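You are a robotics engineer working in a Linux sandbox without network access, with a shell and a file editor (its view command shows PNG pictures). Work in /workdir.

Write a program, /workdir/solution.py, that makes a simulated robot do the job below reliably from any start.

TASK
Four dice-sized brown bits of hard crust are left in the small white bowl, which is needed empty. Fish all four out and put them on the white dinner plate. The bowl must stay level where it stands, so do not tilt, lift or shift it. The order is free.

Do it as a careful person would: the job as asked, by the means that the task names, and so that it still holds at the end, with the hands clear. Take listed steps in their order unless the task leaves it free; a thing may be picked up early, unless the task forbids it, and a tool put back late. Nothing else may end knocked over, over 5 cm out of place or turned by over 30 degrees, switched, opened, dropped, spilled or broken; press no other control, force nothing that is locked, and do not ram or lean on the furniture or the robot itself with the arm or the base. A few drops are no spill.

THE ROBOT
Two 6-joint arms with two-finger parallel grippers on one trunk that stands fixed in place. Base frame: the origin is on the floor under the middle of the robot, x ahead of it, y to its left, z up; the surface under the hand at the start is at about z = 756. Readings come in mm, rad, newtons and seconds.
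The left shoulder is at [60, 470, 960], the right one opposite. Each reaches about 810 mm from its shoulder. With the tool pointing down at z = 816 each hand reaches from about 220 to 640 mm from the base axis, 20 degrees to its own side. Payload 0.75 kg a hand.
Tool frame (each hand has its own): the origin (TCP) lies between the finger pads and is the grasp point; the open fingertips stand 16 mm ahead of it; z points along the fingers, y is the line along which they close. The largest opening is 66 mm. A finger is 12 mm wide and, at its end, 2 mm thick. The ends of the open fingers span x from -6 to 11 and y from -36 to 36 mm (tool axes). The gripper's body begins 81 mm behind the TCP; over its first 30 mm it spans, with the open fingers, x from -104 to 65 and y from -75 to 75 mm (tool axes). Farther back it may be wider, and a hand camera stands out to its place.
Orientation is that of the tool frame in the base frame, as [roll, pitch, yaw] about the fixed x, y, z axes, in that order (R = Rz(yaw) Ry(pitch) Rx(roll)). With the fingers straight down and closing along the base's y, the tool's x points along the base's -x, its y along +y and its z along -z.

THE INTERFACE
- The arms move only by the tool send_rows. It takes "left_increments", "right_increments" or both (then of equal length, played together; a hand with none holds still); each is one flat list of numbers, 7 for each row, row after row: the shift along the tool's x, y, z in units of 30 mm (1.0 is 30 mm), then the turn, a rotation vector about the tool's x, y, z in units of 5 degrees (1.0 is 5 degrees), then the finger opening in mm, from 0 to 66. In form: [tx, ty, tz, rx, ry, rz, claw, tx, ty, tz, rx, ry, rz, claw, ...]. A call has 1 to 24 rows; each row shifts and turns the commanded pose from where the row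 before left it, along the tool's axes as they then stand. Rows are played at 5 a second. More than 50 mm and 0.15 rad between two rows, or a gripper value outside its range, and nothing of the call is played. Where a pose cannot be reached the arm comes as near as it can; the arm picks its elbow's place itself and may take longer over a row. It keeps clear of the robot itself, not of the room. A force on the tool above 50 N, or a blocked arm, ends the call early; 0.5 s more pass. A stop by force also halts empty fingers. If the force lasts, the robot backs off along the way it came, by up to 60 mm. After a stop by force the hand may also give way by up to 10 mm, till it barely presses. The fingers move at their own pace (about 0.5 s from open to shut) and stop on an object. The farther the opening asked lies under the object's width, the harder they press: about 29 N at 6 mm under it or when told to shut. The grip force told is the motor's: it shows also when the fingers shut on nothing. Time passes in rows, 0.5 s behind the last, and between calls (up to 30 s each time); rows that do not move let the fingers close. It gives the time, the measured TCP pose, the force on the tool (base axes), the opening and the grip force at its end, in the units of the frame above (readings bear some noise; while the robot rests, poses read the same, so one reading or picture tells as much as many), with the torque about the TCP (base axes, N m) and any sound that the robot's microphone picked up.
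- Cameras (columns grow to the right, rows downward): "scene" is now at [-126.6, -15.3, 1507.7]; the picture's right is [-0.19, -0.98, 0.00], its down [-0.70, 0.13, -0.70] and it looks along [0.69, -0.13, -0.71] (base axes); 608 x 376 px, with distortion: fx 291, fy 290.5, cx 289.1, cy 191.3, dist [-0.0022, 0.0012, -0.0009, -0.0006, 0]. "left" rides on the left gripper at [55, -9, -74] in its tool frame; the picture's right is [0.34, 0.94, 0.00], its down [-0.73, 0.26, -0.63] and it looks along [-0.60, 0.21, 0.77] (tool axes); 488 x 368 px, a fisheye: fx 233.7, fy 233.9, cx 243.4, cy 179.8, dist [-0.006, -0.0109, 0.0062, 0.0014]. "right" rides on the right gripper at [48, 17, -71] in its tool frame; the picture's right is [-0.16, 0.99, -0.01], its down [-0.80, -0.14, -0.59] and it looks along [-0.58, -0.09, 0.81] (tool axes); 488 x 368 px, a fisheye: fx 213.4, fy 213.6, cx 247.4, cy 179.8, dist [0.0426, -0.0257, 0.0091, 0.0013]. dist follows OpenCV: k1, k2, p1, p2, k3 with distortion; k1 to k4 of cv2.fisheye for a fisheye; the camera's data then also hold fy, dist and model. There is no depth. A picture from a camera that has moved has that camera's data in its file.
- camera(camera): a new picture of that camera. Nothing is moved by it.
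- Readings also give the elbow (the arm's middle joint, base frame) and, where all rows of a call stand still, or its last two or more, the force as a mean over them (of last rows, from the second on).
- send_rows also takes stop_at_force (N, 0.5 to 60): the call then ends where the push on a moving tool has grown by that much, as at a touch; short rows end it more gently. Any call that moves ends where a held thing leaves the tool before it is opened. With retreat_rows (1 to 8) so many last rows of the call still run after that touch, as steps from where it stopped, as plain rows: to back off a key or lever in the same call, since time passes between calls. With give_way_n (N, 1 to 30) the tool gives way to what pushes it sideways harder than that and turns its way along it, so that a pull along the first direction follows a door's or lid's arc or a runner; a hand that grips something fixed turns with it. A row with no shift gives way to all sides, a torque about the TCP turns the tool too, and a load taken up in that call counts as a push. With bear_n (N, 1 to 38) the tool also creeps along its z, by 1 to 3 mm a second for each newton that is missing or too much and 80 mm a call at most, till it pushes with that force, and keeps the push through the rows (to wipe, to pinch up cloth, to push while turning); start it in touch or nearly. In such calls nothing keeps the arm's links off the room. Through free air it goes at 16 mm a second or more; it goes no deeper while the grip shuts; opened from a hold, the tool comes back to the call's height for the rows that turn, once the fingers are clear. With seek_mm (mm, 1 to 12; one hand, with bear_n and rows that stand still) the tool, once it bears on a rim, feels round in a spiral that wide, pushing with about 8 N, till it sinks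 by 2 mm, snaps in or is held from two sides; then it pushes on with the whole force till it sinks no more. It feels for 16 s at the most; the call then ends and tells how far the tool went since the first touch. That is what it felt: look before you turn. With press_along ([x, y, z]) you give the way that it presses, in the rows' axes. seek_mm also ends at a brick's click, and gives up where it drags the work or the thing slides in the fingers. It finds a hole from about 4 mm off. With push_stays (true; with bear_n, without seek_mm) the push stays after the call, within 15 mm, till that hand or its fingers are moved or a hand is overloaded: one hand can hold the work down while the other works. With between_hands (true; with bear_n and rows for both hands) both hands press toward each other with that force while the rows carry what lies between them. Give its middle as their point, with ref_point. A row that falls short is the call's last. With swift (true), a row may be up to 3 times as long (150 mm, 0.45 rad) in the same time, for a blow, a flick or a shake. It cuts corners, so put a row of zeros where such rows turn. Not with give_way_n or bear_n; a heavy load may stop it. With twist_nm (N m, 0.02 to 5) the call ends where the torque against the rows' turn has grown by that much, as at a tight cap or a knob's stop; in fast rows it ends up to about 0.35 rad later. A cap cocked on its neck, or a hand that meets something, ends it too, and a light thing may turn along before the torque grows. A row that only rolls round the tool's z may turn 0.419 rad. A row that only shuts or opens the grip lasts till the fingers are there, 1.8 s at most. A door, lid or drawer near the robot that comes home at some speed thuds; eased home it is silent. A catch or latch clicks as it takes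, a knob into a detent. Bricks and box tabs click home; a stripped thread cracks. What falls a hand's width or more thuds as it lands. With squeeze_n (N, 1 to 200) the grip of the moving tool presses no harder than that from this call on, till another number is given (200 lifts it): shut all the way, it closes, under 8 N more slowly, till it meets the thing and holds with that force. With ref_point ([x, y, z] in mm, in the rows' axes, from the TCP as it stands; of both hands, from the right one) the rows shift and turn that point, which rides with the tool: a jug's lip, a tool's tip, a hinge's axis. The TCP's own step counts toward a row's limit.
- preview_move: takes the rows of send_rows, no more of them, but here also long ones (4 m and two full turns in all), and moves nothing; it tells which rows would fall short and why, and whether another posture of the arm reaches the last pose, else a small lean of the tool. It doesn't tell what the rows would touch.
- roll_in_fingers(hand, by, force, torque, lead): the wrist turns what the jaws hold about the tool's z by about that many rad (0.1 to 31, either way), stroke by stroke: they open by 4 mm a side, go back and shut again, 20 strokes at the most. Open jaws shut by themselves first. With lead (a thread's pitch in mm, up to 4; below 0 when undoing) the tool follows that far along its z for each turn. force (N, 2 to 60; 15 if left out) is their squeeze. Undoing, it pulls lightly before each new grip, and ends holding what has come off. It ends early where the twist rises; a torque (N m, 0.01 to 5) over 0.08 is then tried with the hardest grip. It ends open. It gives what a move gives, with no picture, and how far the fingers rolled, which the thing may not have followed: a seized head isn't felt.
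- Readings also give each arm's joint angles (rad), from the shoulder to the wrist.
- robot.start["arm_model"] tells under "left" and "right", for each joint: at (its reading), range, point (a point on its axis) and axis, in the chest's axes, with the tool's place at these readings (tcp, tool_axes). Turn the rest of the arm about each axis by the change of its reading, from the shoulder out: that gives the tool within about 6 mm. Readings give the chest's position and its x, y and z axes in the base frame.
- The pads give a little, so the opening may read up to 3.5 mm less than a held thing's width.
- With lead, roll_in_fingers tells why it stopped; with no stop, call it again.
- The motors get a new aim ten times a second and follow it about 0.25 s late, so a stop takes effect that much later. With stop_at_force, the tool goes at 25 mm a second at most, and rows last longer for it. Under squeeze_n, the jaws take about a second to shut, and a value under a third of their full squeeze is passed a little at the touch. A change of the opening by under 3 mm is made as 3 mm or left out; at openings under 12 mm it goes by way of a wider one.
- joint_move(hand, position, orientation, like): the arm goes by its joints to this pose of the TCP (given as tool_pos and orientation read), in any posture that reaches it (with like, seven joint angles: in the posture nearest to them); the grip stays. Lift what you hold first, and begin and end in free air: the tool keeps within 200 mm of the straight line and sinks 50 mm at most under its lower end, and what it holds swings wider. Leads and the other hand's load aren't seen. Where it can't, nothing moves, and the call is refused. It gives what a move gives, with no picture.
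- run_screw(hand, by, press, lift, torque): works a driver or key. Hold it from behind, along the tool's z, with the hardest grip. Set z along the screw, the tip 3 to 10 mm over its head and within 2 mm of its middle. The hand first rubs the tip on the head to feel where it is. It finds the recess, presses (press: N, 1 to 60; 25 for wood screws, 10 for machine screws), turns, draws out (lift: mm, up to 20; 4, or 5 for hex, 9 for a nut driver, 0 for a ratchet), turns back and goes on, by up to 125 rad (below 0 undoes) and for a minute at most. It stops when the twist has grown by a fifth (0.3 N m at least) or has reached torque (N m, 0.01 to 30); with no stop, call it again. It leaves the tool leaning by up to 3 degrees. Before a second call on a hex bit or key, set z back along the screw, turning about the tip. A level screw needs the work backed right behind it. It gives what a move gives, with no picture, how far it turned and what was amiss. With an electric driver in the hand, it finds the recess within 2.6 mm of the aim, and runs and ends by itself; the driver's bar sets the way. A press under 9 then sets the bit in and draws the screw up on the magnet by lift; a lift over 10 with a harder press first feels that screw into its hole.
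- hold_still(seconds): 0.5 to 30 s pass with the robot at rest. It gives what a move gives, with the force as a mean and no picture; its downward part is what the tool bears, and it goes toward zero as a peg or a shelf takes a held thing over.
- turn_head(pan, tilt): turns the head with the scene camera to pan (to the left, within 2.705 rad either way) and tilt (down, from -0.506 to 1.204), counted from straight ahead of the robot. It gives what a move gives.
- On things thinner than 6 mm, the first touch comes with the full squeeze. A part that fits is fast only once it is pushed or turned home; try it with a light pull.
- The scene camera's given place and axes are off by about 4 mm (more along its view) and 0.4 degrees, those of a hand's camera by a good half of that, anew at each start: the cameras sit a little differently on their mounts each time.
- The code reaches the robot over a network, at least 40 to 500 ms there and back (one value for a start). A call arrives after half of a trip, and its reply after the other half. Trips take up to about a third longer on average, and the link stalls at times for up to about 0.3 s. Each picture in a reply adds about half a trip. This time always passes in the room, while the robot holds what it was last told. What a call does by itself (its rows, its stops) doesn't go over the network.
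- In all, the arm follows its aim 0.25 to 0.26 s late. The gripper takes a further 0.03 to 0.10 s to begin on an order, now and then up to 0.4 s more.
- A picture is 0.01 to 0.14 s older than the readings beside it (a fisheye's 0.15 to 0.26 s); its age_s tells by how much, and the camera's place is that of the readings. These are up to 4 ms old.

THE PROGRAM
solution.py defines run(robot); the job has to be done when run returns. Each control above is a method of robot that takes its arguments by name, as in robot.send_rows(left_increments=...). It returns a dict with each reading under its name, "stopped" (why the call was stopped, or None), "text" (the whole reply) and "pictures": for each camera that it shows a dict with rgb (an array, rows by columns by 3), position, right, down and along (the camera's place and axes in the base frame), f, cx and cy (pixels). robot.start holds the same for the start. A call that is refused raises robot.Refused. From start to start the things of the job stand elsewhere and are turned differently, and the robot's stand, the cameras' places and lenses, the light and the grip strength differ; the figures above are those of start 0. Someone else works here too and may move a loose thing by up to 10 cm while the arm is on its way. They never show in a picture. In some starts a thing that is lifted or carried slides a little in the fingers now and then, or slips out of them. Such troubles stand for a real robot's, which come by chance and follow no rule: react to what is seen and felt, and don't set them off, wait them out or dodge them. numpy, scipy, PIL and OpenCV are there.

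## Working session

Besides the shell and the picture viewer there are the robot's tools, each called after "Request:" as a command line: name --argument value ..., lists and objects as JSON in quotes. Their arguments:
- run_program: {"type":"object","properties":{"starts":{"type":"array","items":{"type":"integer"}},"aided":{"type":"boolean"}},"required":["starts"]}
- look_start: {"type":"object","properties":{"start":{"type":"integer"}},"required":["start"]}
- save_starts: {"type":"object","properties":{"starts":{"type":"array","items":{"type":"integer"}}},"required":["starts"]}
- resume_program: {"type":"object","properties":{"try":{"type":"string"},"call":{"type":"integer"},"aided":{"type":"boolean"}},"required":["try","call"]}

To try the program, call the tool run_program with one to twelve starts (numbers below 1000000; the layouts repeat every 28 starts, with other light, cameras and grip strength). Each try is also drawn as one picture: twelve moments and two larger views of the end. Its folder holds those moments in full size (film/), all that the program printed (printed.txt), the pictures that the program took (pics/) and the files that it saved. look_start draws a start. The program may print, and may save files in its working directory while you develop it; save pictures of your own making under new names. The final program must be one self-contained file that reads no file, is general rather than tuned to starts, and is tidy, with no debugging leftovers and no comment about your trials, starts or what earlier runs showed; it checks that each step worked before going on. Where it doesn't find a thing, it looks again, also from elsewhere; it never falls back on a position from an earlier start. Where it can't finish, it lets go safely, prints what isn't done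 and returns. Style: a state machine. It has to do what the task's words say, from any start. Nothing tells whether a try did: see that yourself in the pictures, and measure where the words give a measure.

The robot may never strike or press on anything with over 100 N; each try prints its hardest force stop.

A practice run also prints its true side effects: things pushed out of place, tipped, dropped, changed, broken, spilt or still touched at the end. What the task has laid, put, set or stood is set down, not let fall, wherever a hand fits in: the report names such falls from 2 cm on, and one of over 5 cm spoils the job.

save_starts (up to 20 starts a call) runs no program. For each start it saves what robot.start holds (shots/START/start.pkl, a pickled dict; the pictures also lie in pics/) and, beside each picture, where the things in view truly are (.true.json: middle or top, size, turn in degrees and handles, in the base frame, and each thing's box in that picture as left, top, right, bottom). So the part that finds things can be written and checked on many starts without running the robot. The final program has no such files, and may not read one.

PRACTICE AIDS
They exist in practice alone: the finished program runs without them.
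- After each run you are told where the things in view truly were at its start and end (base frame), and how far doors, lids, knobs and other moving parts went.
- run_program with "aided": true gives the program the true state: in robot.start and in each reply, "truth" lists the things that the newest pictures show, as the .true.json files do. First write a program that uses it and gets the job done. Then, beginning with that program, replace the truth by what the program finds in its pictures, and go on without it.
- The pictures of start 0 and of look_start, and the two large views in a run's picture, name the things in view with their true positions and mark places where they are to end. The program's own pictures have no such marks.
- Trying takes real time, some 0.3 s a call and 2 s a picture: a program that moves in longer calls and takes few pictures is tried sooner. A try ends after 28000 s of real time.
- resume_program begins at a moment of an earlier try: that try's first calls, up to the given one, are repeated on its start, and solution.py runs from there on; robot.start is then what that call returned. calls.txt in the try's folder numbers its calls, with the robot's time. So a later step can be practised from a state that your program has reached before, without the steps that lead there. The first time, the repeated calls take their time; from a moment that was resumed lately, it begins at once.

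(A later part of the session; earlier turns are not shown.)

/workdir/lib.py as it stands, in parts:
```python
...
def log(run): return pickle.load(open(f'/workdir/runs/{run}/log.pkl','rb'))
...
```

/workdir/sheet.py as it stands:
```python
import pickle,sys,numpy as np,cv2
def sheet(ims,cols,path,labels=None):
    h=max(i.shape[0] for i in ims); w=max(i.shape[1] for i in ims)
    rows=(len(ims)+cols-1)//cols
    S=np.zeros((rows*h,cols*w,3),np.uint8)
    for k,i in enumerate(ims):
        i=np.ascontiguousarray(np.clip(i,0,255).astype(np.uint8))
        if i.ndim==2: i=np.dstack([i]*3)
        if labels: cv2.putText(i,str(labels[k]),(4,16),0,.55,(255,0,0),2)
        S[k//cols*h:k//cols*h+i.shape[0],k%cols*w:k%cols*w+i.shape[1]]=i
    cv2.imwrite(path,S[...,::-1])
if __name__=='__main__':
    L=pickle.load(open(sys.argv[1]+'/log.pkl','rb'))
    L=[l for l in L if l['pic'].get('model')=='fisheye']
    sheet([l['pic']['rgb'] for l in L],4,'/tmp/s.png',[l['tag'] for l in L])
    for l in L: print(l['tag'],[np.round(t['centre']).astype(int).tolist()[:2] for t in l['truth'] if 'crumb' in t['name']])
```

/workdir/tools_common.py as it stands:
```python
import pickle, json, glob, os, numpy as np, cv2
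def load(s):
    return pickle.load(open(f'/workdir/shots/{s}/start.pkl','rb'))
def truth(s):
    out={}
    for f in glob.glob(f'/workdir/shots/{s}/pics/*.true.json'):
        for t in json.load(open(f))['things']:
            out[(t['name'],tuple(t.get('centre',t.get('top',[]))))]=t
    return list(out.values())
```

```bash
cd /workdir && cat src/d_arm.py src/e_plan.py
```

```text
# ---------------------------------------------------------------- the arm

class Interrupted(Exception):
    """A move ended early or could not be made."""


class Kinematics:
    """The arm's links, at first as the robot describes them."""

    def __init__(self, start, side):
        model = start["arm_model"][side]
        chest, chest_axes = np.array(start["chest position"]), np.array(start["chest axes"])
        self.zero = np.array(model["at"])[JOINTS]
        self.limits = np.array(model["range"])[JOINTS]
        self.points = np.array(model["point"])[JOINTS] @ chest_axes + chest
        self.directions = np.array(model["axis"])[JOINTS] @ chest_axes
        self.directions /= length(self.directions)[:, None]
        self.axes = Rotation.from_matrix((np.array(model["tool_axes"]) @ chest_axes).T).as_matrix()
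        self.tip = np.array(model["tcp"]) @ chest_axes + chest + self.axes @ TIP
        stretched, points, _ = self.chain(np.array([0, 0, LEAST_ELBOW_BEND, 0, 0, 0]))
        self.shoulder = at_height(points[0, :2], points[1, 2])
        self.reach = length(points[4] - self.shoulder)
        self.hand_length = length(stretched.tip - points[4])

    def chain(self, joints):
        rotation, shift, points, directions = np.eye(3), np.zeros(3), [], []
        steps = turn(self.directions * (joints - self.zero)[:, None])
        for point, direction, step in zip(self.points, self.directions, steps):
            points.append(rotation @ point + shift)
            directions.append(rotation @ direction)
            shift = shift + rotation @ (point - step @ point)
            rotation = rotation @ step
        return Pose(rotation @ self.tip + shift, rotation @ self.axes), np.array(points), np.array(directions)

    def solve(self, goal, joints):
        """Joint angles for a pose, near the given ones."""
        for _ in range(40):
            pose, points, directions = self.chain(joints)
            error = np.r_[goal.tip - pose.tip, turn_vector(goal.axes @ pose.axes.T)]
            jacobian = np.c_[np.cross(directions, pose.tip - points), directions].T
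            change = np.linalg.lstsq(jacobian, error, rcond=None)[0]
            size = np.abs(change).max()
            joints = np.clip(joints + change * 0.4 / max(size, 0.4), *self.limits.T)
            if size < 1e-5:
                return joints
        raise Interrupted("out of reach")

    def levers(self, joints):
        """How far the fingertips move for a turn of each joint."""
        pose, points, directions = self.chain(joints)
        return np.cross(directions, pose.tip - points)

    def correct(self, joints, tilt):
        """Shifts the joints' zeros so that the hand leans by tilt more about its fingertips at these readings."""
        pose = self.chain(joints)[0]
        self.zero[:5] -= (self.solve(Pose(pose.tip, leaning(tilt) @ pose.axes), joints) - joints)[:5]

    def outward(self, xy):
        return bearing(xy - self.shoulder[:2])

    def overreach(self, pose):
        wrist = pose.tip - self.hand_length * pose.axes[..., 2]
        return length(wrist - self.shoulder) - self.reach

    def within_reach(self, pose, ahead=0.0):
        """The pose leant toward the shoulder as far as the arm's length asks, about a point ahead of the tips."""
        pivot, inward = pose.tip + ahead * pose.axes[:, 2], -unit(self.outward(pose.xy))
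        for _ in range(16):
            excess = min(self.overreach(pose) / (self.hand_length + ahead), 0.1)
            if excess < 0.001:
                break
            axes = leaning(excess * inward) @ pose.axes
            pose = Pose(pivot - ahead * axes[:, 2], axes)
        return pose

    def upright(self, xy, z, heading, ahead=0.0):
        outward = self.outward(xy)
        heading = outward + np.clip(wrap(heading - outward), -MOST_ROLL, MOST_ROLL)
        return self.within_reach(Pose(at_height(xy, z), pointing_down(heading)), ahead)

    def roll(self, pose):
        return wrap(pose.heading - self.outward(pose.xy))

    def line(self, start, goal, parts):
        """Poses on the straight way, turning the way round that keeps the wrist off its stop."""
        first, last = (np.r_[pose.tip, self.roll(pose), pose.lean] for pose in (start, goal))
        way = first + np.outer(parts, last - first)
        return Pose(way[:, :3], pointing_down(self.outward(way[:, :2]) + way[:, 3], way[:, 4:]))


class Friction:
    """Where the joints come to rest: at aim + lag turning forward, at aim + lag + play turning back.

    Both figures are refined from the readings by a small Kalman filter for each joint.
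    """

    def __init__(self, model):
        self.model = model
        self.figures = np.array([[-3.3, 6.6], [-6, 43], [-11, 17], [-3, 6], [-3, 12], [-2.5, 5]]) / 1000
        spread = np.array([[3, 2], [6, 8], [7, 5], [3, 2], [4, 3], [3, 2]]) / 1000
        self.doubt = np.array([np.diag(row ** 2) for row in spread])

    def weights(self, joints, direction):
        wrist = self.model.chain(joints)[1][4]
        load = np.ones(6)
        load[SHOULDER] = 0.15 + 0.85 * length(wrist[:2] - self.model.shoulder[:2]) / 520
        return np.c_[np.ones(6), load * (1 - direction) / 2]

    def lag(self, joints, direction):
        return (self.weights(joints, direction) * self.figures).sum(1)

    def learn(self, joints, direction, surprise):
        weights = self.weights(joints, direction)
        for i in np.flatnonzero(direction):
            self.doubt[i] += np.diag([0.4 * JITTER[i], 0.2 * JITTER[i]]) ** 2
            link = self.doubt[i] @ weights[i]
            variance = weights[i] @ link + JITTER[i] ** 2
            limit = 3 * np.sqrt(variance)
            self.figures[i] += link / variance * np.clip(surprise[i], -limit, limit)
            self.doubt[i] -= np.outer(link, link) / variance


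@dataclass
class Shot:
    """A hand camera's picture as it is told, with the readings that go with it."""
    view: View
    joints: np.ndarray
    opening: float


class Arm:
    """One arm with its gripper and camera. told is the arm as the robot takes it to be, model as it is."""

    def __init__(self, robot, side):
        self.robot, self.side = robot, side
        self.told, self.model = Kinematics(robot.start, side), Kinematics(robot.start, side)
        self.model.limits[ELBOW, 0] = LEAST_ELBOW_BEND / 2
        self.friction = Friction(self.told)
        self.joints, self.opening, self.grip_force = self.read(robot.start)
        self.aim, self.aim_lost = self.joints.copy(), np.zeros(6, bool)
        self.direction = np.zeros(6)
        self.pressed = 0.0
        self.claw = WIDE_OPEN
        self.camera_shift, self.evidence = np.zeros(3), 0.0

    def read(self, reply):
        axes = Rotation.from_euler("xyz", reply[f"{self.side}_orientation"]).as_matrix()
        pose = Pose(np.array(reply[f"{self.side}_tool_pos"]) + axes @ TIP, axes)
        joints = self.told.solve(pose, np.array(reply[f"{self.side}_joint angles"])[JOINTS])
        return joints, reply[f"{self.side}_opening"], reply[f"{self.side}_grip_force"]

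    @property
    def pose(self):
        return self.model.chain(self.joints)[0]

    @property
    def pinching(self):
        return self.claw == PINCH

    @property
    def holding(self):
        return self.pinching and self.opening > PINCH + 1 and self.grip_force > 1

    def shoot(self):
        shot = Shot(View(self.robot.camera(camera=self.side)["pictures"][self.side]), self.joints, self.opening)
        if not self.pinching:
            self.refine_mount(shot)
        return shot

    def refine_mount(self, shot):
        """Where the fingers show in the pictures tells how the camera sits on its mount."""
        view, told = copy(shot.view), self.told.chain(shot.joints)[0]
        sight, shifts = told.tip - view.position, disc(np.zeros(2), 20, 1.0)
        advances, evidence = np.outer(np.arange(-10, 15, 1.5), sight / length(sight)), []
        for advance in advances:
            view.position = shot.view.position + advance
            evidence.append(finger_evidence(view, told, shot.opening, shifts))
        self.evidence += np.maximum(evidence, 0) ** 2
        along, across = np.unravel_index(np.argmax(self.evidence), self.evidence.shape)
        view.position = shot.view.position + advances[along]
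        self.camera_shift = (advances[along] - view.pixel_size(told.tip) * view.axes[:, :2] @ shifts[across]) @ told.axes

    def camera(self, shot):
        """The true place and axes of the hand camera."""
        told, pose = self.told.chain(shot.joints)[0], self.model.chain(shot.joints)[0]
        return (pose.tip + pose.axes @ ((shot.view.position - told.tip) @ told.axes + self.camera_shift),
                pose.axes @ told.axes.T @ shot.view.axes)

    def develop(self, shot):
        view = copy(shot.view)
        view.position, view.axes = self.camera(shot)
        fingers = finger_mask(view, self.model.chain(shot.joints)[0], shot.opening)
        view.hidden = cv2.dilate(np.maximum(view.hidden, fingers), round_kernel(3))
        return view

    def look(self):
        return self.develop(self.shoot())

    def play(self, aims, rest=0, **options):
        rows, last = [], self.told.chain(self.aim)[0]
        for aim in aims:
            first, goal = last, self.told.chain(aim)[0]
            parts = int(max(length(goal.tip - first.tip) / 45, first.angle_to(goal) / 0.145)) + 1
            for part in range(1, parts + 1):
                pose = first.toward(goal, part / parts)
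                shift = last.axes.T @ (pose.tip - last.tip - (pose.axes - last.axes) @ TIP)
                rows.append([*shift / 30, *np.degrees(turn_vector(last.axes.T @ pose.axes)) / 5, self.claw])
                last = pose
            self.aim = aim.copy()
        rows += [[0] * 6 + [self.claw]] * rest
        for first in range(0, len(rows), 24):
            numbers = [float(value) for row in rows[first:first + 24] for value in row]
            try:
                reply = self.robot.send_rows(**{f"{self.side}_increments": numbers}, **options)
                self.joints, self.opening, self.grip_force = self.read(reply)
                trouble = reply["stopped"] or next((key for key in reply if "out of reach" in key), None)
            except self.robot.Refused as refusal:
                trouble = f"refused: {refusal}"
            if trouble:
                self.aim, self.aim_lost[:], self.direction[:] = self.joints.copy(), True, 0
                raise Interrupted(trouble)

    def follow(self, path, rest, free):
        """Runs through a list of joint angles; free says that nothing can be touched on the way."""
        direction, turned_at, lag, aims = np.zeros(6), self.joints, self.joints - self.aim, []
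        for joints in path:
            moves = np.abs(joints - turned_at) > 0.4 * JITTER
            direction = np.where(moves, np.sign(joints - turned_at), direction)
            turned_at = np.where(moves, joints, turned_at)
            lag = np.where(direction != 0, self.friction.lag(joints, direction), lag)
            aims.append(joints - lag)
        self.play(aims, rest)
        self.direction = np.where(direction != 0, direction, self.direction)
        if free:
            surprise = self.joints - self.aim - self.friction.lag(self.joints, direction)
            found = self.aim_lost & (direction != 0)
            self.aim[found] += surprise[found]
            self.aim_lost &= ~found
            self.friction.learn(self.joints, direction * ~found, surprise)

    def move(self, goal, speed=120.0, rest=0, free=True, ceiling=None):
        """Goes straight to a pose; ceiling gives for each place the height to stay under."""
        model, start, joints, path = self.model, self.pose, self.joints, []
        angle = np.hypot(model.roll(goal) - model.roll(start), 2 * length(goal.lean - start.lean))
        count = int(5 * max(length(goal.tip - start.tip) / speed, angle / 0.6)) + 1
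        for pose in model.line(start, goal, (1 - np.cos(np.pi * np.arange(1, count + 1) / count)) / 2):
            pose = model.within_reach(pose.at(min(pose.z, ceiling(pose.xy))) if ceiling else pose)
            joints = model.solve(pose, joints)
            path.append(joints)
        self.follow(path, rest, free)

    def rise(self, z, speed=120.0):
        if self.pose.z < z - 5:
            self.move(self.model.within_reach(self.pose.at(z)), speed)

    def grip(self, opening, gently=True):
        self.claw = float(min(opening, WIDE_OPEN))
        self.play([], rest=1, squeeze_n=SQUEEZE if gently else 200)

    def nudge(self, lift, strain, xy=None):
        """A small step: the shoulder lifts the fingertips, the wrist steers them to xy, the elbow rests.

        strain says how far the shoulder's friction is taken up: 1 is about to rise, -1 about to sink.
        """
        levers, change, direction = self.model.levers(self.joints), np.zeros(6), self.direction.copy()
        change[SHOULDER] = lift / levers[SHOULDER, 2]
        direction[[SHOULDER, ELBOW]] = strain * np.sign(levers[SHOULDER, 2]), 0
        direction[WRIST] = 0
        if xy is not None:
            miss = xy - self.pose.xy
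            for joint, angle in zip(WRIST, np.linalg.lstsq(levers[WRIST, :2].T, miss, rcond=0.2)[0]):
                if abs(angle) > JITTER[joint]:
                    change[joint], direction[joint] = 0.7 * angle, np.sign(angle)
        slack = self.friction.lag(self.joints, self.direction) - self.friction.lag(self.joints, direction)
        self.direction = direction
        self.play([self.aim + change + slack])

    def creep_down(self, goal, felt=False):
        """Steps down to a floor that was felt or is expected at the goal, steering only while clear of it.

        A floor shows in that the hand is held up for longer than the shoulder's friction explains.
        """
        levers = self.model.levers(self.joints)
        xy = goal.xy + 2 * levers[SHOULDER, :2] / levers[SHOULDER, 2]
        step = 1.4 * max(1, abs(levers[SHOULDER, 2]) / 440) ** 2
        stalls, moving = 0, False
        self.nudge(0, -1, None if felt else xy)
        while self.pose.z > goal.z - 20:
            before = self.joints
            self.nudge(-step, -1, xy if self.pose.z > goal.z + 3 and not (stalls or felt) else None)
            sunk = (levers[:, 2] * (before - self.joints))[[SHOULDER, ELBOW]].sum()
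            stalls = 0 if sunk > 0.35 * step else stalls + 1
            moving |= not stalls
            if stalls >= (2 if moving else 4) or felt and self.pose.z < goal.z + 0.4:
                self.pressed = min(stalls, 2) * step
                return
        raise Interrupted("no floor was felt")

    def lift_off(self, height):
        """Lifts the fingertips off what they touch with the shoulder alone, so that they do not scrape."""
        z = self.pose.z
        self.nudge(self.pressed + height, 0.6)
        self.pressed = 0.0
        for _ in range(12):
            if self.pose.z > z + height:
                break
            self.nudge(1.2 + height / 2, 0.6)
        self.direction[SHOULDER] = np.sign(self.direction[SHOULDER])

    def skim(self, stroke):
        """Sweeps the fingertips along a floor. They rise a little all the way, so as not to jam what they push."""
        count, movers = int(length(stroke) / 4) + 1, [SHOULDER, *WRIST]
        step, change, aims = at_height(stroke, 0.1 * length(stroke)) / count, np.zeros(6), []
        for _ in range(count):
            change[movers] += np.linalg.lstsq(self.model.levers(self.joints + change)[movers].T, step, rcond=0.08)[0]
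            aims.append(self.aim + change)
        self.play(aims)


# ---------------------------------------------------------------- planning

def shortfall(value, wanted, scale):
    return (np.maximum(wanted - value, 0) / scale) ** 2


class Clutter:
    """Bulky things beyond the bowl that stay dark in all pictures. They are taken to be tall."""
    HALF, STEP = 660.0, 6.0

    def __init__(self, views, bowl, plate, table):
        self.centre, self.top = (bowl.xy + plate.xy) / 2, table + TALL
        xy, eye = grid(self.centre, self.HALF, self.STEP), views[0].position
        light = np.max([sample(view.light, view.project(at_height(xy, table)), 255) for view in views], axis=0)
        dark = light < 0.5 * np.percentile(light[length(xy - self.centre) < 250], 70)
        dark &= (length(xy - eye[:2]) > length(bowl.xy - eye[:2]) + 20) & ~bowl.holds(xy) & ~plate.holds(xy)
        bulky = ndimage.binary_opening(dark, round_kernel(5))
        bulky[0, 0] = True
        self.distance = ndimage.distance_transform_edt(~bulky) * self.STEP
        # A part that overhangs can only be where the camera does not see through to something light.
        scales = 1 - np.linspace(0.6, 1, 5) * TALL / (eye[2] - table)
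        aloft = np.min([scale * self.beside(eye[:2] + (xy - eye[:2]) / scale) for scale in scales], axis=0)
        self.distance = np.clip(aloft, self.distance - OVERHANG, self.distance)
        self.distance -= ndimage.distance_transform_edt(self.distance < 1) * self.STEP / 2

    def beside(self, xy):
        return sample(self.distance, (xy - self.centre + self.HALF) / self.STEP)

    def clearance(self, points):
        return np.where(points[..., 2] > self.top, np.inf, self.beside(points[..., :2])).min(-1)


@dataclass
class Plan:
    """How to get at a bit: the pose with a fingertip on the floor, and the opening to come down with.

    With a stroke, the shut fingers rake the bit that far; without, they pinch it.
    """
    bit: Bit
    floor: float
    pose: Pose
    width: float
    opening: float
    stroke: np.ndarray | None
    cost: float
    slipped: bool = False


class Planner:
    """Chooses poses in which the whole hand keeps clear of the dishes and the clutter."""

    def __init__(self, arm, bowl, plate, clutter):
        self.arm, self.bowl, self.plate, self.clutter = arm, bowl, plate, clutter

    def room(self, poses, opening):
        fingers, palm = poses.place(finger_edges(opening)), poses.place(palm_edges())
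        gaps = [palm[..., 2].min(-1) - self.plate.rim]
        for dish in (self.bowl, self.plate):
            gaps += [dish.clearance(fingers, dish.holds(poses.xy)[..., None]),
                     dish.clearance(palm, False)]
        return np.min(gaps, axis=0)

    def headroom(self, poses):
        edges = palm_edges()[::2]
        return self.clutter.clearance(poses.place(np.concatenate([edges, edges - [0, 0, 45]])))

    def pose_cost(self, poses, headings, opening):
        model = self.arm.model
        room, headroom = self.room(poses, opening), self.headroom(poses)
        roll = wrap(headings - model.outward(poses.xy))
        cost = (shortfall(room, 6, 1.5) + shortfall(headroom, 45, 12) + 40 * (headroom < 18)
                + shortfall(-model.overreach(poses), 25, 20)
                + 0.25 * np.abs(roll - model.roll(self.arm.pose)))
        possible = (room > 1) & (headroom > -20) & (np.abs(roll) < MOST_ROLL) & (model.overreach(poses) < 1)
        return np.where(possible, cost, np.inf)

    @staticmethod
    def tried(bit, heading, raking):
        """What it costs to repeat an attempt that left the bit at this place, or a hold that slipped."""
        cost = 0.0
        for plan in bit.attempts:
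            if length(plan.bit.xy - bit.xy) < 14 and raking == (plan.stroke is not None):
                cost += 2 + 5 * np.cos(heading - plan.pose.heading) ** 2
            if plan.slipped and not raking:
                cost += 9 * np.cos(heading - bit.direction - plan.pose.heading + plan.bit.direction) ** 2
        return cost

    def choices(self, bit, others, heading, leans):
        """Place, width, opening, stroke and the cost at each lean, for all that can be done at this heading."""
        frame = unit(heading + np.array([0, np.pi / 2]))
        xy, width = bit.between_fingers(frame)

        def crowding(middle, half):
            return sum(shortfall(np.max(np.abs((other.points[::7] - middle) @ frame.T) - half, axis=1).min(), 4, 2)
                       for other in others)

        askew = abs(wrap(2 * (heading - bit.direction))) / 2
        by_sides = 10 * bit.stubby + (askew / 0.36) ** 2
        by_ends = 4.5 * (1 - bit.stubby) + ((np.pi / 2 - askew) / 0.24) ** 2
        cost = (min(by_sides, by_ends) + self.tried(bit, heading, False)
                + (leans[:, 0] / (0.3 - 0.1 * askew)) ** 2 + (leans[:, 1] * (width + 9) / 1.6) ** 2)
        for spare in (13, 10, 7):
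            opening = width + spare
            yield xy, width, opening, None, cost + shortfall(spare, 13, 4) + crowding(xy, [8, opening / 2 + 4])
        aside, inward = frame @ (self.bowl.xy - xy)
        if self.bowl.holds(xy) and abs(inward) > 16:
            push = np.sign(inward) * frame[1]
            cost = (RAKE_COST + (aside / 12) ** 2 + self.tried(bit, heading, True)
                    + (length(leans - [0, 0.25 * np.sign(inward)]) / 0.25) ** 2
                    + crowding(xy + inward * frame[1] / 2, [10, (abs(inward) + width) / 2]))
            for gap in (5.5, 3.0, 0.5, -2.0, -4.5):
                yield xy - (width / 2 + gap) * push, width, 0.0, abs(inward) * push, cost + shortfall(gap, 5.5, 3)

    def plan(self, bit, others, floor, stay=False):
        """The best way to get at the bit, or None; stay asks for one near the hand's present turn."""
        leans, best, least = disc(np.zeros(2), 0.62, 0.05), None, MOST_COST
        for heading in self.arm.pose.heading + np.radians(np.arange(-15, 16, 5) if stay else np.arange(0, 360, 10)):
            axes = pointing_down(heading, leans @ unit(heading + np.array([0, np.pi / 2])))
            for xy, width, opening, stroke, cost in self.choices(bit, others, heading, leans):
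                worth = cost < least
                if worth.any():
                    dip = (fingertips(opening) @ axes[worth, 2].T).min(0)
                    poses = Pose(at_height(xy + 0.9 * BIT_HEIGHT * axes[worth, :2, 2], floor - dip), axes[worth])
                    cost = cost[worth] + self.pose_cost(poses, heading, opening)
                    cost[self.arm.model.overreach(poses.at(floor + 28)) > 0] = np.inf
                    if cost.min() < least:
                        least = cost.min()
                        best = Plan(bit, floor, poses[np.argmin(cost)], width, opening, stroke, least)
        return best

    def best_plan(self, bits, floor):
        plans = [self.plan(bit, [other for other in bits if other is not bit], floor) for bit in bits]
        return min(filter(None, plans), key=lambda plan: plan.cost, default=None)

    def route(self, goal, lowest):
        """The poses to pass on the way to the goal: round the clutter if that will do, else over it."""
        model, start = self.arm.model, self.arm.pose
        wanted = min(self.headroom(start), self.headroom(goal), 32) - 5
        across = unit(bearing(goal.xy - start.xy) + np.pi / 2)
        for z in np.linspace(lowest, self.clutter.top, 7):
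            first, last = (model.within_reach(pose.at(max(z, pose.z))) for pose in (start, goal))
            middle = first.toward(last, 0.5)
            detours = [[model.upright(middle.xy + side * across, middle.z, end.heading)]
                       for side in (0, 35, -35, 70, -70) for end in (last, first)]
            for detour in [[]] + detours:
                way = [first, *detour, last]
                if all(self.headroom(model.line(*leg, np.linspace(0, 1, 24))).min() > wanted for leg in zip(way, way[1:])):
                    return way[int(z < start.z + 8):-1] + [last] * int(z > goal.z + 8) + [goal]
        raise Interrupted("no clear way")

    def placing(self, taken):
        """A pose on the flat of the plate, away from the places that are taken; or None."""
        model, plate = self.arm.model, self.plate
        headings = self.arm.pose.heading + np.radians(np.arange(0, 360, 10))
        best, least = None, np.inf
        for xy in disc(plate.xy, 0.34 * plate.radius, 6.0):
            lean = model.upright(xy, plate.floor + 25, 0.0).lean
            poses = Pose(np.tile(at_height(xy, plate.floor), (len(headings), 1)), pointing_down(headings, lean))
            cost = (self.pose_cost(poses, headings, self.arm.opening) + (length(lean) / 0.3) ** 2
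                    + ((length(xy - plate.xy) - 24) / 12) ** 2
                    + sum(shortfall(length(xy - other), 36, 4) for other in taken))
            if cost.min() < least:
                best, least = poses[np.argmin(cost)], cost.min()
        return best
```

```bash
cd /workdir && cat src/f_job.py; echo ------; cat dev.py; echo ------; cat drop.py; echo -----; cat t_tab.py; echo ----; cat lib.py; cat ed.py
```

```text
# ---------------------------------------------------------------- the state machine

class State(Enum):
    LOCATE = auto()
    SURVEY = auto()
    CHECK_BOWL = auto()
    APPROACH = auto()
    ALIGN = auto()
    RAKE = auto()
    DESCEND = auto()
    GRASP = auto()
    LIFT = auto()
    CARRY = auto()
    SET_DOWN = auto()
    CHECK_PLATE = auto()
    SEARCH = auto()
    RECOVER = auto()
    GIVE_UP = auto()
    WITHDRAW = auto()
    DONE = auto()


class Job:
    """Each state is the method of that name; it checks its own outcome and returns the next state."""
    MOST_VISITS = 24

    def __init__(self, robot):
        self.robot = robot
        self.arms = [Arm(robot, side) for side in ("left", "right")]
        self.scenes = [View(robot.start["pictures"]["scene"])]
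        self.bowl, self.plate = ROUGH_BOWL, ROUGH_PLATE
        self.planner = self.plan = self.close_up = self.spot = None
        self.in_bowl, self.on_plate, self.laid, self.slips, self.floors = [], [], [], [], []
        self.vain_searches = 0
        self.visits = Counter()

    def run(self):
        state = State.LOCATE
        while state is not State.DONE:
            self.visits[state] += 1
            if self.visits[state] > self.MOST_VISITS:
                state = State.GIVE_UP
            try:
                state = getattr(self, state.name.lower())()
            except Interrupted as trouble:
                print(f"{state.name} was interrupted: {trouble}")
                state = {State.GIVE_UP: State.WITHDRAW, State.WITHDRAW: State.DONE}.get(state, State.RECOVER)

    # ------------------------------------------------------------ helpers

    @property
    def table(self):
        return self.bowl.floor - BASE

    @property
    def low(self):
        """The height at which the fingertips pass just over the bowl."""
        return self.bowl.rim + 22

    @property
    def high(self):
        """The height from which the hand camera takes in a whole dish."""
        return self.table + 175

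    def ceiling(self, xy):
        """A bit is carried as low as the rims allow."""
        return np.interp(length(xy - self.bowl.xy) - self.bowl.radius, [28, 55], [self.low, self.plate.rim + 22])

    def scene(self):
        self.scenes.append(View(self.robot.camera(camera="scene")["pictures"]["scene"]))
        return self.scenes[-1]

    def sight_dishes(self, view):
        """Finds both dishes in a picture of the scene camera."""
        centres = disc(np.zeros(2), 1300, 7.0)
        reach = np.min([length(centres - arm.model.shoulder[:2]) for arm in self.arms], axis=0)
        centres = centres[(reach < 780) & (centres[:, 0] > 150) & view.shows(view.project(at_height(centres, TABLE)))]
        bowl = find_dish(view, ROUGH_BOWL, centres, 0.14)
        plate = bowl and find_dish(view, ROUGH_PLATE, centres[length(centres - bowl.xy) > 140], 0.12)
        if plate:
            self.bowl, self.plate = replace(bowl, side=0.0), plate
        return bool(plate)

    def track(self, dish, view, resize=False):
        """Finds a dish again in a picture of the hand camera, also where it was moved."""
        found = find_dish(view, dish, disc(dish.xy, 130, 6.0), 0.2 if resize else 0.13)
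        if found:
            dish.xy, dish.radius = found.xy, found.radius if resize else dish.radius
        return bool(found)

    def bits_round(self, view, xy, floor):
        """The bits in the bowl, or on the table round a place outside it; the nearest comes first."""
        bits = bits_in(view, self.bowl, floor) if self.bowl.holds(xy) else self.strays(view, xy, 50, floor)
        return sorted(bits, key=lambda bit: length(bit.xy - xy))

    def strays(self, view, xy, radius, table):
        return [bit for bit in bits_on_table(view, xy, radius, table)
                if not (self.bowl.holds(bit.xy) or self.plate.holds(bit.xy))]

    def follow_bit(self, floor):
        """Shifts the plan to where the close-up shows its bit on a floor of that height; False if it is gone."""
        plan = self.plan
        bits = self.bits_round(self.close_up, plan.bit.xy, floor)
        if not bits or length(bits[0].xy - plan.bit.xy) > 7:
            return False
        plan.pose.tip += at_height(bits[0].xy - plan.bit.xy, floor - plan.floor)
        plan.bit, plan.floor = replace(bits[0], attempts=plan.bit.attempts), floor
        return True

    def park(self, arm):
        side = np.sign(arm.model.shoulder[1])
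        arm.rise(TABLE + TALL + 20)
        arm.move(arm.model.upright(arm.model.shoulder[:2] + [230, -120 * side], TABLE + TALL + 25, -0.4 * side))

    def travel(self, goal, lowest):
        for pose in self.planner.route(goal, lowest):
            self.arm.move(pose, 150, rest=int(pose is goal))

    def look_at(self, xy, swing=0.0):
        """A picture of that place from high above, after turning the hand by swing."""
        arm, heading = self.arm, self.arm.pose.heading + swing
        if not arm.holding:
            arm.claw = WIDE_OPEN
        self.travel(arm.model.upright(xy + 5 * unit(heading), self.high, heading, self.high - self.table), self.low)
        return arm.look()

    def feel_floor(self, pose):
        """Comes down to a pose that should rest on a floor; gives how much higher it does."""
        self.arm.move(pose.at(pose.z + (9 if len(self.floors) > 1 else 13)), 35, free=False)
        self.arm.creep_down(pose)
        return self.arm.pose.z - pose.z

    def touch_down(self):
        """Sets the fingertips on the floor as planned; the height felt also tells better where the bit is."""
        floor = self.plan.floor + self.feel_floor(self.plan.pose)
        if self.bowl.holds(self.plan.bit.xy):
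            self.note_floor(floor)
        self.follow_bit(floor)

    def lay(self, pose):
        """Lowers the held bit till it touches, lets go and rises."""
        arm = self.arm
        self.feel_floor(pose.at(pose.z + 3))
        arm.grip(arm.opening + 8)
        arm.lift_off(1)
        arm.rise(self.low, 60)

    def put_back(self):
        """Returns a held bit to the middle of the bowl."""
        arm = self.arm
        if arm.holding:
            self.track(self.bowl, self.look_at(self.bowl.xy))
            self.travel(arm.model.upright(self.bowl.xy, self.low, arm.pose.heading), self.low)
            self.lay(arm.pose.at(self.bowl.floor))

    def calibrate(self, shots):
        """Finds the hand's tilt and the bowl's rim on which shots from different heights agree."""
        arm, bowl = self.arm, self.bowl

        def misses(change, zero, sights):
            arm.model.zero = zero.copy()
            arm.model.correct(shots[1].joints, change[:2] / 100)
            cameras = [arm.camera(shot) for shot in shots]
            rims = [meet_level(eye, rays @ axes.T, bowl.rim + change[4]) for (eye, axes), rays in zip(cameras, sights)]
            return length(np.concatenate(rims) - bowl.xy - change[2:4]) - bowl.radius - change[5]

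        for _ in range(3):
            views = [arm.develop(shot) for shot in shots]
            found = [find_dish(view, bowl, disc(bowl.xy, 50, 5.0), 0.2) for view in views]
            if not all(found):
                return False
            sights = [(at_height(rim_edges(view, dish, 5)[0], dish.rim) - view.position) @ view.axes
                      for view, dish in zip(views, found)]
            given, bounds = (arm.model.zero, sights), np.array([9, 9, 80, 80, 30, 15])
            change = least_squares(misses, np.zeros(6), bounds=(-bounds, bounds), loss="soft_l1", args=given).x
            error = np.percentile(np.abs(misses(change, *given)), 70)
            bowl.xy, bowl.rim, bowl.radius = bowl.xy + change[2:4], bowl.rim + change[4], bowl.radius + change[5]
        table = bowl.rim - BOWL_SHAPE * bowl.radius
        self.error = error
        return error < 0.7 + 0.7 * self.visits[State.SURVEY] and abs(table - TABLE) < 35 and np.abs(arm.model.zero - arm.told.zero).max() < 0.3

    def note_floor(self, z):
        self.floors.append(z)
        self.bowl.floor = self.plate.floor = np.median(self.floors)
        self.plate.rim = self.table + PLATE_HEIGHT

    # ------------------------------------------------------------ states

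    def locate(self):
        self.put_back()
        self.planner = self.plan = None
        if self.sight_dishes(self.scene()):
            return State.SURVEY
        for arm in self.arms:
            self.park(arm)
        pan, tilt = self.robot.start["head pan, tilt"]
        for direction in (pan, 0.0, 0.8, -0.8):
            self.robot.turn_head(pan=direction, tilt=tilt)
            if self.sight_dishes(self.scene()):
                return State.SURVEY
        return State.GIVE_UP

    def survey(self):
        arm, idle = sorted(self.arms, key=lambda arm: length(arm.model.shoulder[:2] - self.plate.xy))
        self.arm, top = arm, TABLE + TALL + 10
        self.park(idle)
        self.scene()
        arm.grip(0, gently=False)
        arm.rise(top)
        arm.move(arm.model.upright(self.bowl.xy, top, arm.model.outward(self.bowl.xy)), rest=1)
        self.scene()
        shots = [arm.shoot()]
        if not self.track(self.bowl, arm.develop(shots[0]), resize=True):
            return State.LOCATE
        arm.grip(WIDE_OPEN, gently=False)
        over = Pose(at_height(self.bowl.xy - 12 * unit(arm.pose.heading) - 70 * arm.pose.lean, top), arm.pose.axes)
        for height in (22, 100):
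            arm.move(arm.model.within_reach(over.at(self.low + height)), rest=1)
            self.scene()
            shots.append(arm.shoot())
        if not self.calibrate(shots):
            arm.model.zero = arm.told.zero.copy()
            return State.LOCATE
        self.floors = []
        self.note_floor(self.bowl.rim - BOWL_SHAPE * self.bowl.radius + BASE)
        self.planner = Planner(arm, self.bowl, self.plate, Clutter(self.scenes, self.bowl, self.plate, self.table))
        return State.CHECK_BOWL

    def check_bowl(self):
        view = self.look_at(self.bowl.xy)
        if not self.track(self.bowl, view):
            return State.LOCATE
        if length(self.bowl.xy - self.arm.pose.xy) > 50 + self.arm.model.hand_length * length(self.arm.pose.lean):
            return State.CHECK_BOWL
        self.in_bowl = recognise(bits_in(view, self.bowl, self.bowl.floor), self.in_bowl)
        if not self.in_bowl:
            return State.CHECK_PLATE
        self.plan = self.planner.best_plan(self.in_bowl, self.bowl.floor)
        return State.APPROACH if self.plan else State.SEARCH

    def approach(self):
        plan, before = self.plan, self.bowl.xy
        inside = self.bowl.holds(plan.bit.xy)
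        self.travel(self.arm.model.within_reach(plan.pose.at(self.low)), self.arm.pose.z - 30)
        view = self.arm.look()
        if inside and (not self.track(self.bowl, view) or length(self.bowl.xy - before) > 25):
            return State.CHECK_BOWL
        expected = plan.bit.xy + self.bowl.xy - before
        bits = self.bits_round(view, expected, plan.floor)
        if not bits or length(bits[0].xy - expected) > 18:
            return State.CHECK_BOWL
        bits[0].attempts = plan.bit.attempts
        closer = self.planner.plan(bits[0], bits[1:], plan.floor, stay=True)
        if closer and closer.cost < plan.cost + 5:
            self.plan = closer
            return State.ALIGN
        self.plan = self.planner.plan(bits[0], bits[1:], plan.floor)
        return State.APPROACH if self.plan else State.CHECK_BOWL

    def align(self):
        arm, plan = self.arm, self.plan
        arm.grip(plan.opening, gently=False)
        arm.move(arm.model.within_reach(plan.pose.at(self.low - 10)), 50)
        arm.move(plan.pose.at(plan.pose.z + 26), 50, rest=1)
        self.close_up = arm.look()
        if not self.follow_bit(plan.floor):
            return State.RECOVER
        return State.DESCEND if plan.stroke is None else State.RAKE

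    def rake(self):
        """Draws a bit that lies badly toward the middle of the bowl; the next look tells how far it went."""
        self.plan.bit.attempts.append(self.plan)
        self.touch_down()
        self.arm.lift_off(0.6)
        self.arm.skim(self.plan.stroke)
        self.arm.rise(self.low, 60)
        return State.CHECK_BOWL

    def descend(self):
        """Feels the floor, narrows the fingers just over it, so as not to drag the bowl, and touches again."""
        arm, plan = self.arm, self.plan
        self.touch_down()
        floor = arm.pose.z
        for xy in (plan.pose.xy, None, None):
            if arm.pose.z < floor + 0.7:
                arm.lift_off(0.9)
                arm.nudge(0, 0, xy)
        for spare in (0, 4):
            arm.grip(max(plan.width + 1.5, NARROW) + spare)
            arm.creep_down(arm.pose.at(floor), felt=True)
            if arm.pose.z < floor + 1.2:
                break
        return State.GRASP

    def grasp(self):
        self.arm.grip(PINCH)
        return State.LIFT if self.arm.holding else State.RECOVER

    def lift(self):
        """Tries the hold close over the floor, and draws the bit away from the wall before raising it."""
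        arm, plan = self.arm, self.plan
        arm.lift_off(2.5)
        if not arm.holding or arm.grip_force > HARD_GRIP + 3 * len(plan.bit.attempts):
            return State.RECOVER
        if self.bowl.holds(plan.bit.xy):
            arm.move(arm.pose.at(plan.pose.z + 10), 25, free=False)
            middle = arm.model.upright(self.bowl.xy, plan.pose.z + 15, arm.pose.heading)
            if self.planner.headroom(middle) > 25:
                arm.move(arm.pose.toward(middle, 0.7), 25, free=False)
        if not arm.holding:
            return State.RECOVER
        arm.rise(self.low, 50)
        return State.CARRY if arm.holding else State.RECOVER

    def carry(self):
        arm, before = self.arm, self.plate.xy
        self.spot = self.planner.placing([before + place for place in self.on_plate + self.laid])
        if self.spot is None:
            return State.LOCATE
        way = self.planner.route(arm.model.within_reach(self.spot.at(self.low)), self.low)
        level = max(pose.z for pose in [arm.pose, *way]) < self.low + 12 and self.bowl.holds(arm.pose.xy)
        for pose in way:
            arm.move(pose, 110, rest=1, ceiling=self.ceiling if level else None)
        if not arm.holding:
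            return State.RECOVER
        if not self.track(self.plate, arm.look()) or length(self.plate.xy - before) > 25:
            return State.CHECK_PLATE
        self.spot.tip[:2] += self.plate.xy - before
        return State.SET_DOWN

    def set_down(self):
        arm, spot = self.arm, self.spot
        spot = arm.model.within_reach(spot.at(spot.z + 28)).at(spot.z)
        arm.move(spot.at(spot.z + 28), 60, rest=1)
        if has_moved(arm.look(), self.plate):
            return State.CHECK_PLATE
        self.laid.append(spot.xy - self.plate.xy)
        self.lay(spot)
        return State.CHECK_PLATE

    def check_plate(self):
        view = self.look_at(self.plate.xy)
        if not self.track(self.plate, view):
            return State.LOCATE
        self.on_plate = [bit.xy - self.plate.xy for bit in bits_in(view, self.plate, self.plate.floor)]
        if self.arm.holding:
            return State.CARRY
        if self.in_bowl:
            return State.CHECK_BOWL
        return State.WITHDRAW if len(self.on_plate) >= BITS else State.SEARCH

    def search(self):
        """Looks over the table for a bit that fell, each time from another side; then at the dishes again."""
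        if self.vain_searches == 4:
            return State.GIVE_UP
        for index, xy in enumerate([*self.slips, (self.bowl.xy + self.plate.xy) / 2]):
            view = self.look_at(xy, 0.0 if index else 1.7)
            self.plan = self.planner.best_plan(self.strays(view, xy, 140, self.table), self.table)
            if self.plan:
                return State.APPROACH
        self.vain_searches += 1
        return State.CHECK_BOWL

    def recover(self):
        """Lets go of what is still near the floor, and takes the hand up clear of the dishes."""
        arm = self.arm
        if self.plan:
            self.plan.slipped = arm.pinching
            self.plan.bit.attempts.append(self.plan)
            if arm.pinching and arm.pose.z < self.plan.floor + 18:
                arm.grip(max(self.plan.width + 4, NARROW))
            elif arm.pinching and not arm.holding:
                self.slips.append(arm.pose.xy)
        arm.rise(max(arm.pose.z + 10, self.low), 60)
        if not self.planner:
            return State.LOCATE
        return State.CARRY if arm.holding else State.CHECK_BOWL

    def give_up(self):
        print(f"Not done: {len(self.on_plate)} of the {BITS} bits were last seen on the plate, "
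              f"{len(self.in_bowl)} in the bowl." if self.planner else "Not done: the dishes were not found.")
        self.put_back()
        return State.WITHDRAW

    def withdraw(self):
        self.arm.rise(self.high)
        return State.DONE


def run(robot):
    Job(robot).run()
------


# ---- development wrapper
import pickle, time
from copy import deepcopy
Job.search=lambda s: State.GIVE_UP
np.set_printoptions(suppress=True,linewidth=250,precision=1)
class Spy:
    def __init__(s,robot): s.r=robot; s.start=robot.start; s.Refused=robot.Refused; s.last=robot.start; s.LOG=[]; s.J=[]; s.state='-'; s.f=open('trace.txt','w'); s.job=None
    def say(s,*a): print('%6.1f'%s.last['clock'],*a,file=s.f,flush=True)
    def __getattr__(s,n): return getattr(s.r,n)
    def send_rows(s,**k):
        s.last=s.r.send_rows(**k); r=s.last
        extra={k:v for k,v in r.items() if 'sound' in k or 'heard' in k or 'micro' in k}
        if r['stopped'] or extra: s.say('   !!',r['stopped'],extra)
        return r
    def camera(s,camera):
        r=s.r.camera(camera=camera); j=s.job; a=j.arm
        s.LOG.append(dict(tag=s.state,cam=camera,h=a.side,pic=r['pictures'][camera],truth=r.get('truth'),r=s.last,zero=a.model.zero.copy(),shift=a.camera_shift.copy(),bowl=j.bowl and deepcopy(vars(j.bowl)),plate=j.plate and deepcopy(vars(j.plate))))
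        s.say('   pic',len(s.LOG)-1,camera); return r
def run(robot):
    spy=Spy(robot)
    def wrapm(cls,name,after):
        f=getattr(cls,name)
        def g(self,*a,**k):
            out=f(self,*a,**k); after(self,out,*a,**k); return out
        setattr(cls,name,g)
    def P(p): return f'{p.tip} h{np.degrees(p.heading):.0f} l{np.degrees(unit(p.heading+np.array([0,np.pi/2]))@p.lean)}'
    for st in State:
        if hasattr(Job,st.name.lower()):
            def mk(f,st):
                def g(self): spy.state=st.name; spy.say(st.name); return f(self)
                return g
            setattr(Job,st.name.lower(),mk(getattr(Job,st.name.lower()),st))
    wrapm(Arm,'move',lambda s,o,g,*a,**k: spy.say('   move',P(g),'err',s.pose.tip-g.tip,'F',spy.last[s.side+'_force'],'o',s.opening))
    def pl(s,o,aims,rest=0,**k):
        import sys
        n=sys._getframe(2).f_code.co_name
        if n=='nudge': n=sys._getframe(3).f_code.co_name
        spy.J.append((s.side,n,s.aim.copy(),s.joints.copy(),len(aims),rest))
        T=spy.last.get('truth') or []; C=[t for t in T if 'crumb' in t['name']]; c=min(C,key=lambda t:length(s.pose.tip-t['centre']),default=None)
        if n!='follow' and (len(aims) or rest): spy.say('     ',n,s.pose.tip,spy.last[s.side+'_force'],c and (np.int32(c['centre']).tolist(),c['yaw'],c['tilt'],int(c['size'][0])),[t['centre'][:2] for t in T if t['name']=='small bowl'],'o',s.opening,spy.last[s.side+'_grip_force'])
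    wrapm(Arm,'play',pl)
    wrapm(Job,'calibrate',lambda s,o,*a: spy.say('   calib',o,np.degrees(s.arm.told.zero-s.arm.model.zero),s.arm.camera_shift,s.bowl.xy,'R %.1f rim %.1f err %.2f'%(s.bowl.radius,s.bowl.rim,getattr(s,'error',-1))))
    wrapm(Job,'feel_floor',lambda s,o,*a,**k: spy.say('   felt',o and round(o,1)))
    wrapm(Planner,'plan',lambda s,g,b,*a,**k: spy.say('   plan',b.xy,g and f'{P(g.pose)} o{g.opening:.0f} a{np.degrees(abs(wrap(2*(g.pose.heading-b.direction)))/2):.0f} room {s.room(g.pose,g.opening):.1f} head {s.headroom(g.pose):.0f} ${g.cost:.1f}'))
    def tt(n): return [t for t in (spy.last.get('truth') or []) if n in t['name']]
    S={}
    def B(): return next((np.array(t['centre'][:2]) for t in tt('small bowl')),None)
    def note(m):
        if 'm' in S:
            b=B()
            if b is not None and S['b'] is not None and length(b-S['b'])>0: m+='(%.0f)'%length(b-S['b'])
            S['m']+=m; S['b']=b if b is not None else S['b']
    def crumb(p): return min(tt('crumb'),key=lambda t:length(p.tip-t['centre']),default=None)
    def ff(s,o,p):
        a=s.arm; e=unit(p.heading+np.array([0,np.pi/2]))@(a.pose.xy-p.xy); note(f" f{o:+.0f} e{e[0]:.0f},{e[1]:.0f}")
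    wrapm(Job,'feel_floor',ff)
    def dz(s): return f"{s.pose.z-S.get('z',0):+.1f}"
    def gp(s,o,opening,*a,**k):
        import sys
        c=crumb(s.pose)
        note(f" >{dz(s)} o{s.opening}"+(f" g{s.grip_force:.0f}" if s.grip_force>.6 else '')+(f" t{c['tilt']}" if c and c['tilt']>2 else ''))
    wrapm(Arm,'grip',gp)
    wrapm(Arm,'lift_off',lambda s,o,h: note(f" ^{dz(s)}"+(f" o{s.opening} g{s.grip_force:.0f}" if s.pinching else '')))
    def nd(s,o,*a):
        import sys
        if sys._getframe(2).f_code.co_name=='skim': note(f" {s.pose.z-S['z']:.0f}")
    wrapm(Arm,'nudge',nd)
    wrapm(Arm,'skim',lambda s,o,k: crumb(s.pose) and B() is not None and note(f" z{dz(s)} F{spy.last[s.side+'_force'][2]:.0f} r{length(crumb(s.pose)['centre'][:2]-B()):.0f}"))
    def cd(s,o,*a,**k):
        if 'z' in S: note(f" v{dz(s)}")
        if 'm' in S: S['z']=s.pose.z
    wrapm(Arm,'creep_down',cd)
    def flush(out):
        if 'm' in S: note(f" ={spy.job.arm.opening}"); spy.say(S['m'],{State.CARRY:'ok',State.CHECK_BOWL:'raked'}.get(out,'FAIL'),'B%.0f'%length(S['b']-S['b0']) if S['b0'] is not None else ''); S.clear()
    od,og=Job.descend,Job.grasp
    ork=Job.rake
    def d2(self):
        p=self.plan.pose; c=crumb(p); l=np.degrees(unit(p.heading+np.array([0,np.pi/2]))@p.lean); out=None
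        m=f"G {spy.last['clock']:.0f}s l{l[0]:.0f},{l[1]:.0f} w{self.plan.width:.0f}/{self.plan.opening:.0f} R{self.planner.room(p,self.plan.opening):.0f}"
        if c: m+=f" c{int(c['size'][0])}x{int(c['size'][1])} a{np.degrees(wrap(2*(p.heading-np.radians(c['yaw'])))/2):.0f}"
        m+=f" r{length(self.plan.bit.xy-self.bowl.xy):.0f} ${self.plan.cost:.0f}"
        S.update(m=m,b=B(),b0=B())
        try: out=(od if self.plan.stroke is None else ork)(self); return out
        finally:
            if out is not State.GRASP: flush(out)
    def mk2(f):
        def g(self):
            out=None
            try: out=f(self); return out
            finally:
                if out is not State.LIFT: flush(out)
        return g
    Job.rake=d2
    Job.descend,Job.grasp,Job.lift=d2,mk2(og),mk2(Job.lift)
    G=globals(); fd,fb=find_dish,find_bits
    def fd2(v,d,*a,**k):
        o=fd(v,d,*a,**k); spy.say('   dish',o and f'{o.xy} R{o.radius:.1f} q{o.quality:.2f}'); return o
    def fb2(*a,**k):
        o=fb(*a,**k); spy.say('   bits',*[f'{b.xy}:{len(b.points)//4}' for b in o]); return o
    G['find_dish'],G['find_bits']=fd2,fb2
    try:
        spy.job=Job(spy); spy.job.run()
        bb=[t['centre'][:2] for l in spy.LOG for t in l['truth'] or [] if t['name']=='small bowl']
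        print(' '.join(f'{k.name[:4]}{v}' for k,v in spy.job.visits.items() if k.name in('LOCATE','APPROACH','RAKE','GRASP','SET_DOWN','SEARCH')),'bowl %.0f'%length(np.subtract(bb[-1],bb[0])) if bb else '')
    finally:
        pickle.dump(dict(start=robot.start,log=spy.LOG,J=spy.J),open('log.pkl','wb'))
------

_carry=Job.carry; _n=[0]; _rng=np.random.default_rng()
def carry(s):
    if _n[0]>=DROPS or not s.bowl.holds(s.plan.bit.xy): return _carry(s)
    a=s.arm; d=unit(bearing(s.plate.xy-s.bowl.xy)+ANGLES[_n[0]]); _n[0]+=1
    xy=s.bowl.xy+d*(s.bowl.radius+GAPS[_n[0]-1])
    a.move(a.model.upright(xy,s.low,a.pose.heading),110,ceiling=s.ceiling)
    a.grip(26); a.grip(PINCH)
    return State.RECOVER
Job.carry=carry
-----
from lib import *
ims=[];lab=[];T=[];F=[];miss=0
for run in sorted(glob.glob('runs/029*')):
    D=log(run[5:]); L=D['log']; I=[i for i,l in enumerate(L) if l['tag']=='SEARCH']
    C={tuple(t['centre'][:2]) for i in I for t in tr(L[i]['truth'],'crumb')}; C=np.array(list(C)); tb=[t for i in I for t in tr(L[i]['truth'],'small bowl')][0]
    for k,i in enumerate(I):
        v=view_of(D,i); b=dish(L[i]['bowl']); p=dish(L[i]['plate']); c=C+b.xy-tb['centre'][:2]; z=b.floor-BASE
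        a=Arm(FakeRobot(D['start']),L[i]['h']); a.model.zero=L[i]['zero']; xy=a.model.chain(a.read(L[i]['r'])[0])[0].xy
        cen,rad=(c.mean(0),140) if k<3 else (xy,50)
        bits=[x for x in bits_on_table(v,cen,rad,z) if not(b.holds(x.xy) or p.holds(x.xy))]
        im=np.uint8(np.clip(v.oddness*16,0,255))[...,None].repeat(3,2).copy() if hasattr(v,'oddness') else np.array(L[i]['pic']['rgb'])
        for x in bits:
            ok=length(c-x.xy).min()<11; lo,br=np.sqrt(12*np.linalg.eigvalsh(np.cov(x.points.T)))[::-1]
            (T if ok else F).append([*getattr(x,'info',()),lo,br]); cv2.circle(im,tuple(np.int32(v.project(at_height(x.xy,z+4)))),12,(0,255,0) if ok else (255,0,0),1)
        miss+=sum(length(q-cen)<rad-15 and not any(length(x.xy-q)<11 for x in bits) for q in c)
        if k in(0,4): ims.append(im); lab.append(f'{run[9:]} {i}')
np.set_printoptions(precision=2); print(len(T),len(F),miss)
for X in(T,F):
    if X: print(np.percentile(X,[0,10,50,90,100],axis=0))
sheet(ims[::2]+ims[1::2],3,'/tmp/s.png',lab[::2]+lab[1::2])
----
import sys,pickle,glob,time
from sheet import sheet
from cam import dots,Cam
from tools_common import load,truth
exec(''.join(open(f).read() for f in sorted(glob.glob('/workdir/src/*.py'))))
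np.set_printoptions(suppress=True,linewidth=200,precision=1)
def log(run): return pickle.load(open(f'/workdir/runs/{run}/log.pkl','rb'))
def tr(T,name): return [t for t in T if name in t['name']]
class FakeRobot:
    def __init__(s,st): s.start=st
def dish(d): return Dish(**{k:v for k,v in d.items() if k!='wall'})
def true_dishes(T):
    tb=tr(T,'small bowl')[0]; tp=tr(T,'dinner plate')[0]; z=tb['foot_top_z']
    return Dish(np.array(tb['centre'][:2]),tb['size'][0]/2,z[1],z[0]+4,.8),Dish(np.array(tp['centre'][:2]),tp['size'][0]/2,z[0]+24,z[0]+5,0)
def true_bit(t):
    g=grid([0,0],15,.5).reshape(-1,2); g=g[(abs(g[:,0])<t['size'][0]/2-1.2)&(abs(g[:,1])<t['size'][1]/2-1.2)]
    return Bit(g@unit(np.radians(t['yaw'])+np.array([0,np.pi/2]))+t['centre'][:2])
def view_of(D,i):
    l=D['log'][i]
    if l['cam']=='scene': return View(l['pic'])
    a=Arm(FakeRobot(D['start']),l['h']); a.camera_shift=l['shift']; q,o,_=a.read(l['r'])
    if 'zero' in l: a.model.zero=l['zero']
    else: a.model.correct(q,l['tilt']@unit(a.model.outward(a.model.chain(q)[0].xy)+np.array([0,np.pi/2])))
    return a.develop(Shot(View(l['pic']),q,o))
def sub(f,a,b):
    f='/workdir/'+f; s=open(f).read(); assert s.count(a)==1,(f,s.count(a),a); open(f,'w').write(s.replace(a,b))
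def between(f,a,b,new):
    f='/workdir/'+f; s=open(f).read(); assert s.count(a)==1,(f,a); i=s.index(a); j=s.index(b,i+1) if b else len(s); open(f,'w').write(s[:i]+new+s[j:])
```

```bash
cd /workdir && ls runs | tail -8 && cat > t_tab0.py <<'E'
from lib import *
ims=[];lab=[]
for run in sorted(glob.glob('runs/029*')):
    D=log(run[5:]); L=D['log']; I=[i for i,l in enumerate(L) if l['tag']=='SEARCH']
    for k in (0,1,4):
        ims.append(np.array(L[I[k]]['pic']['rgb'])); lab.append(f'{run[9:]} {I[k]}')
sheet(ims,3,'/tmp/s.png',lab)
E
python t_tab0.py
```

```text
027_start22
027_start23
027_start24
027_start25
028_start21
029_start22
029_start25
029_start26
```

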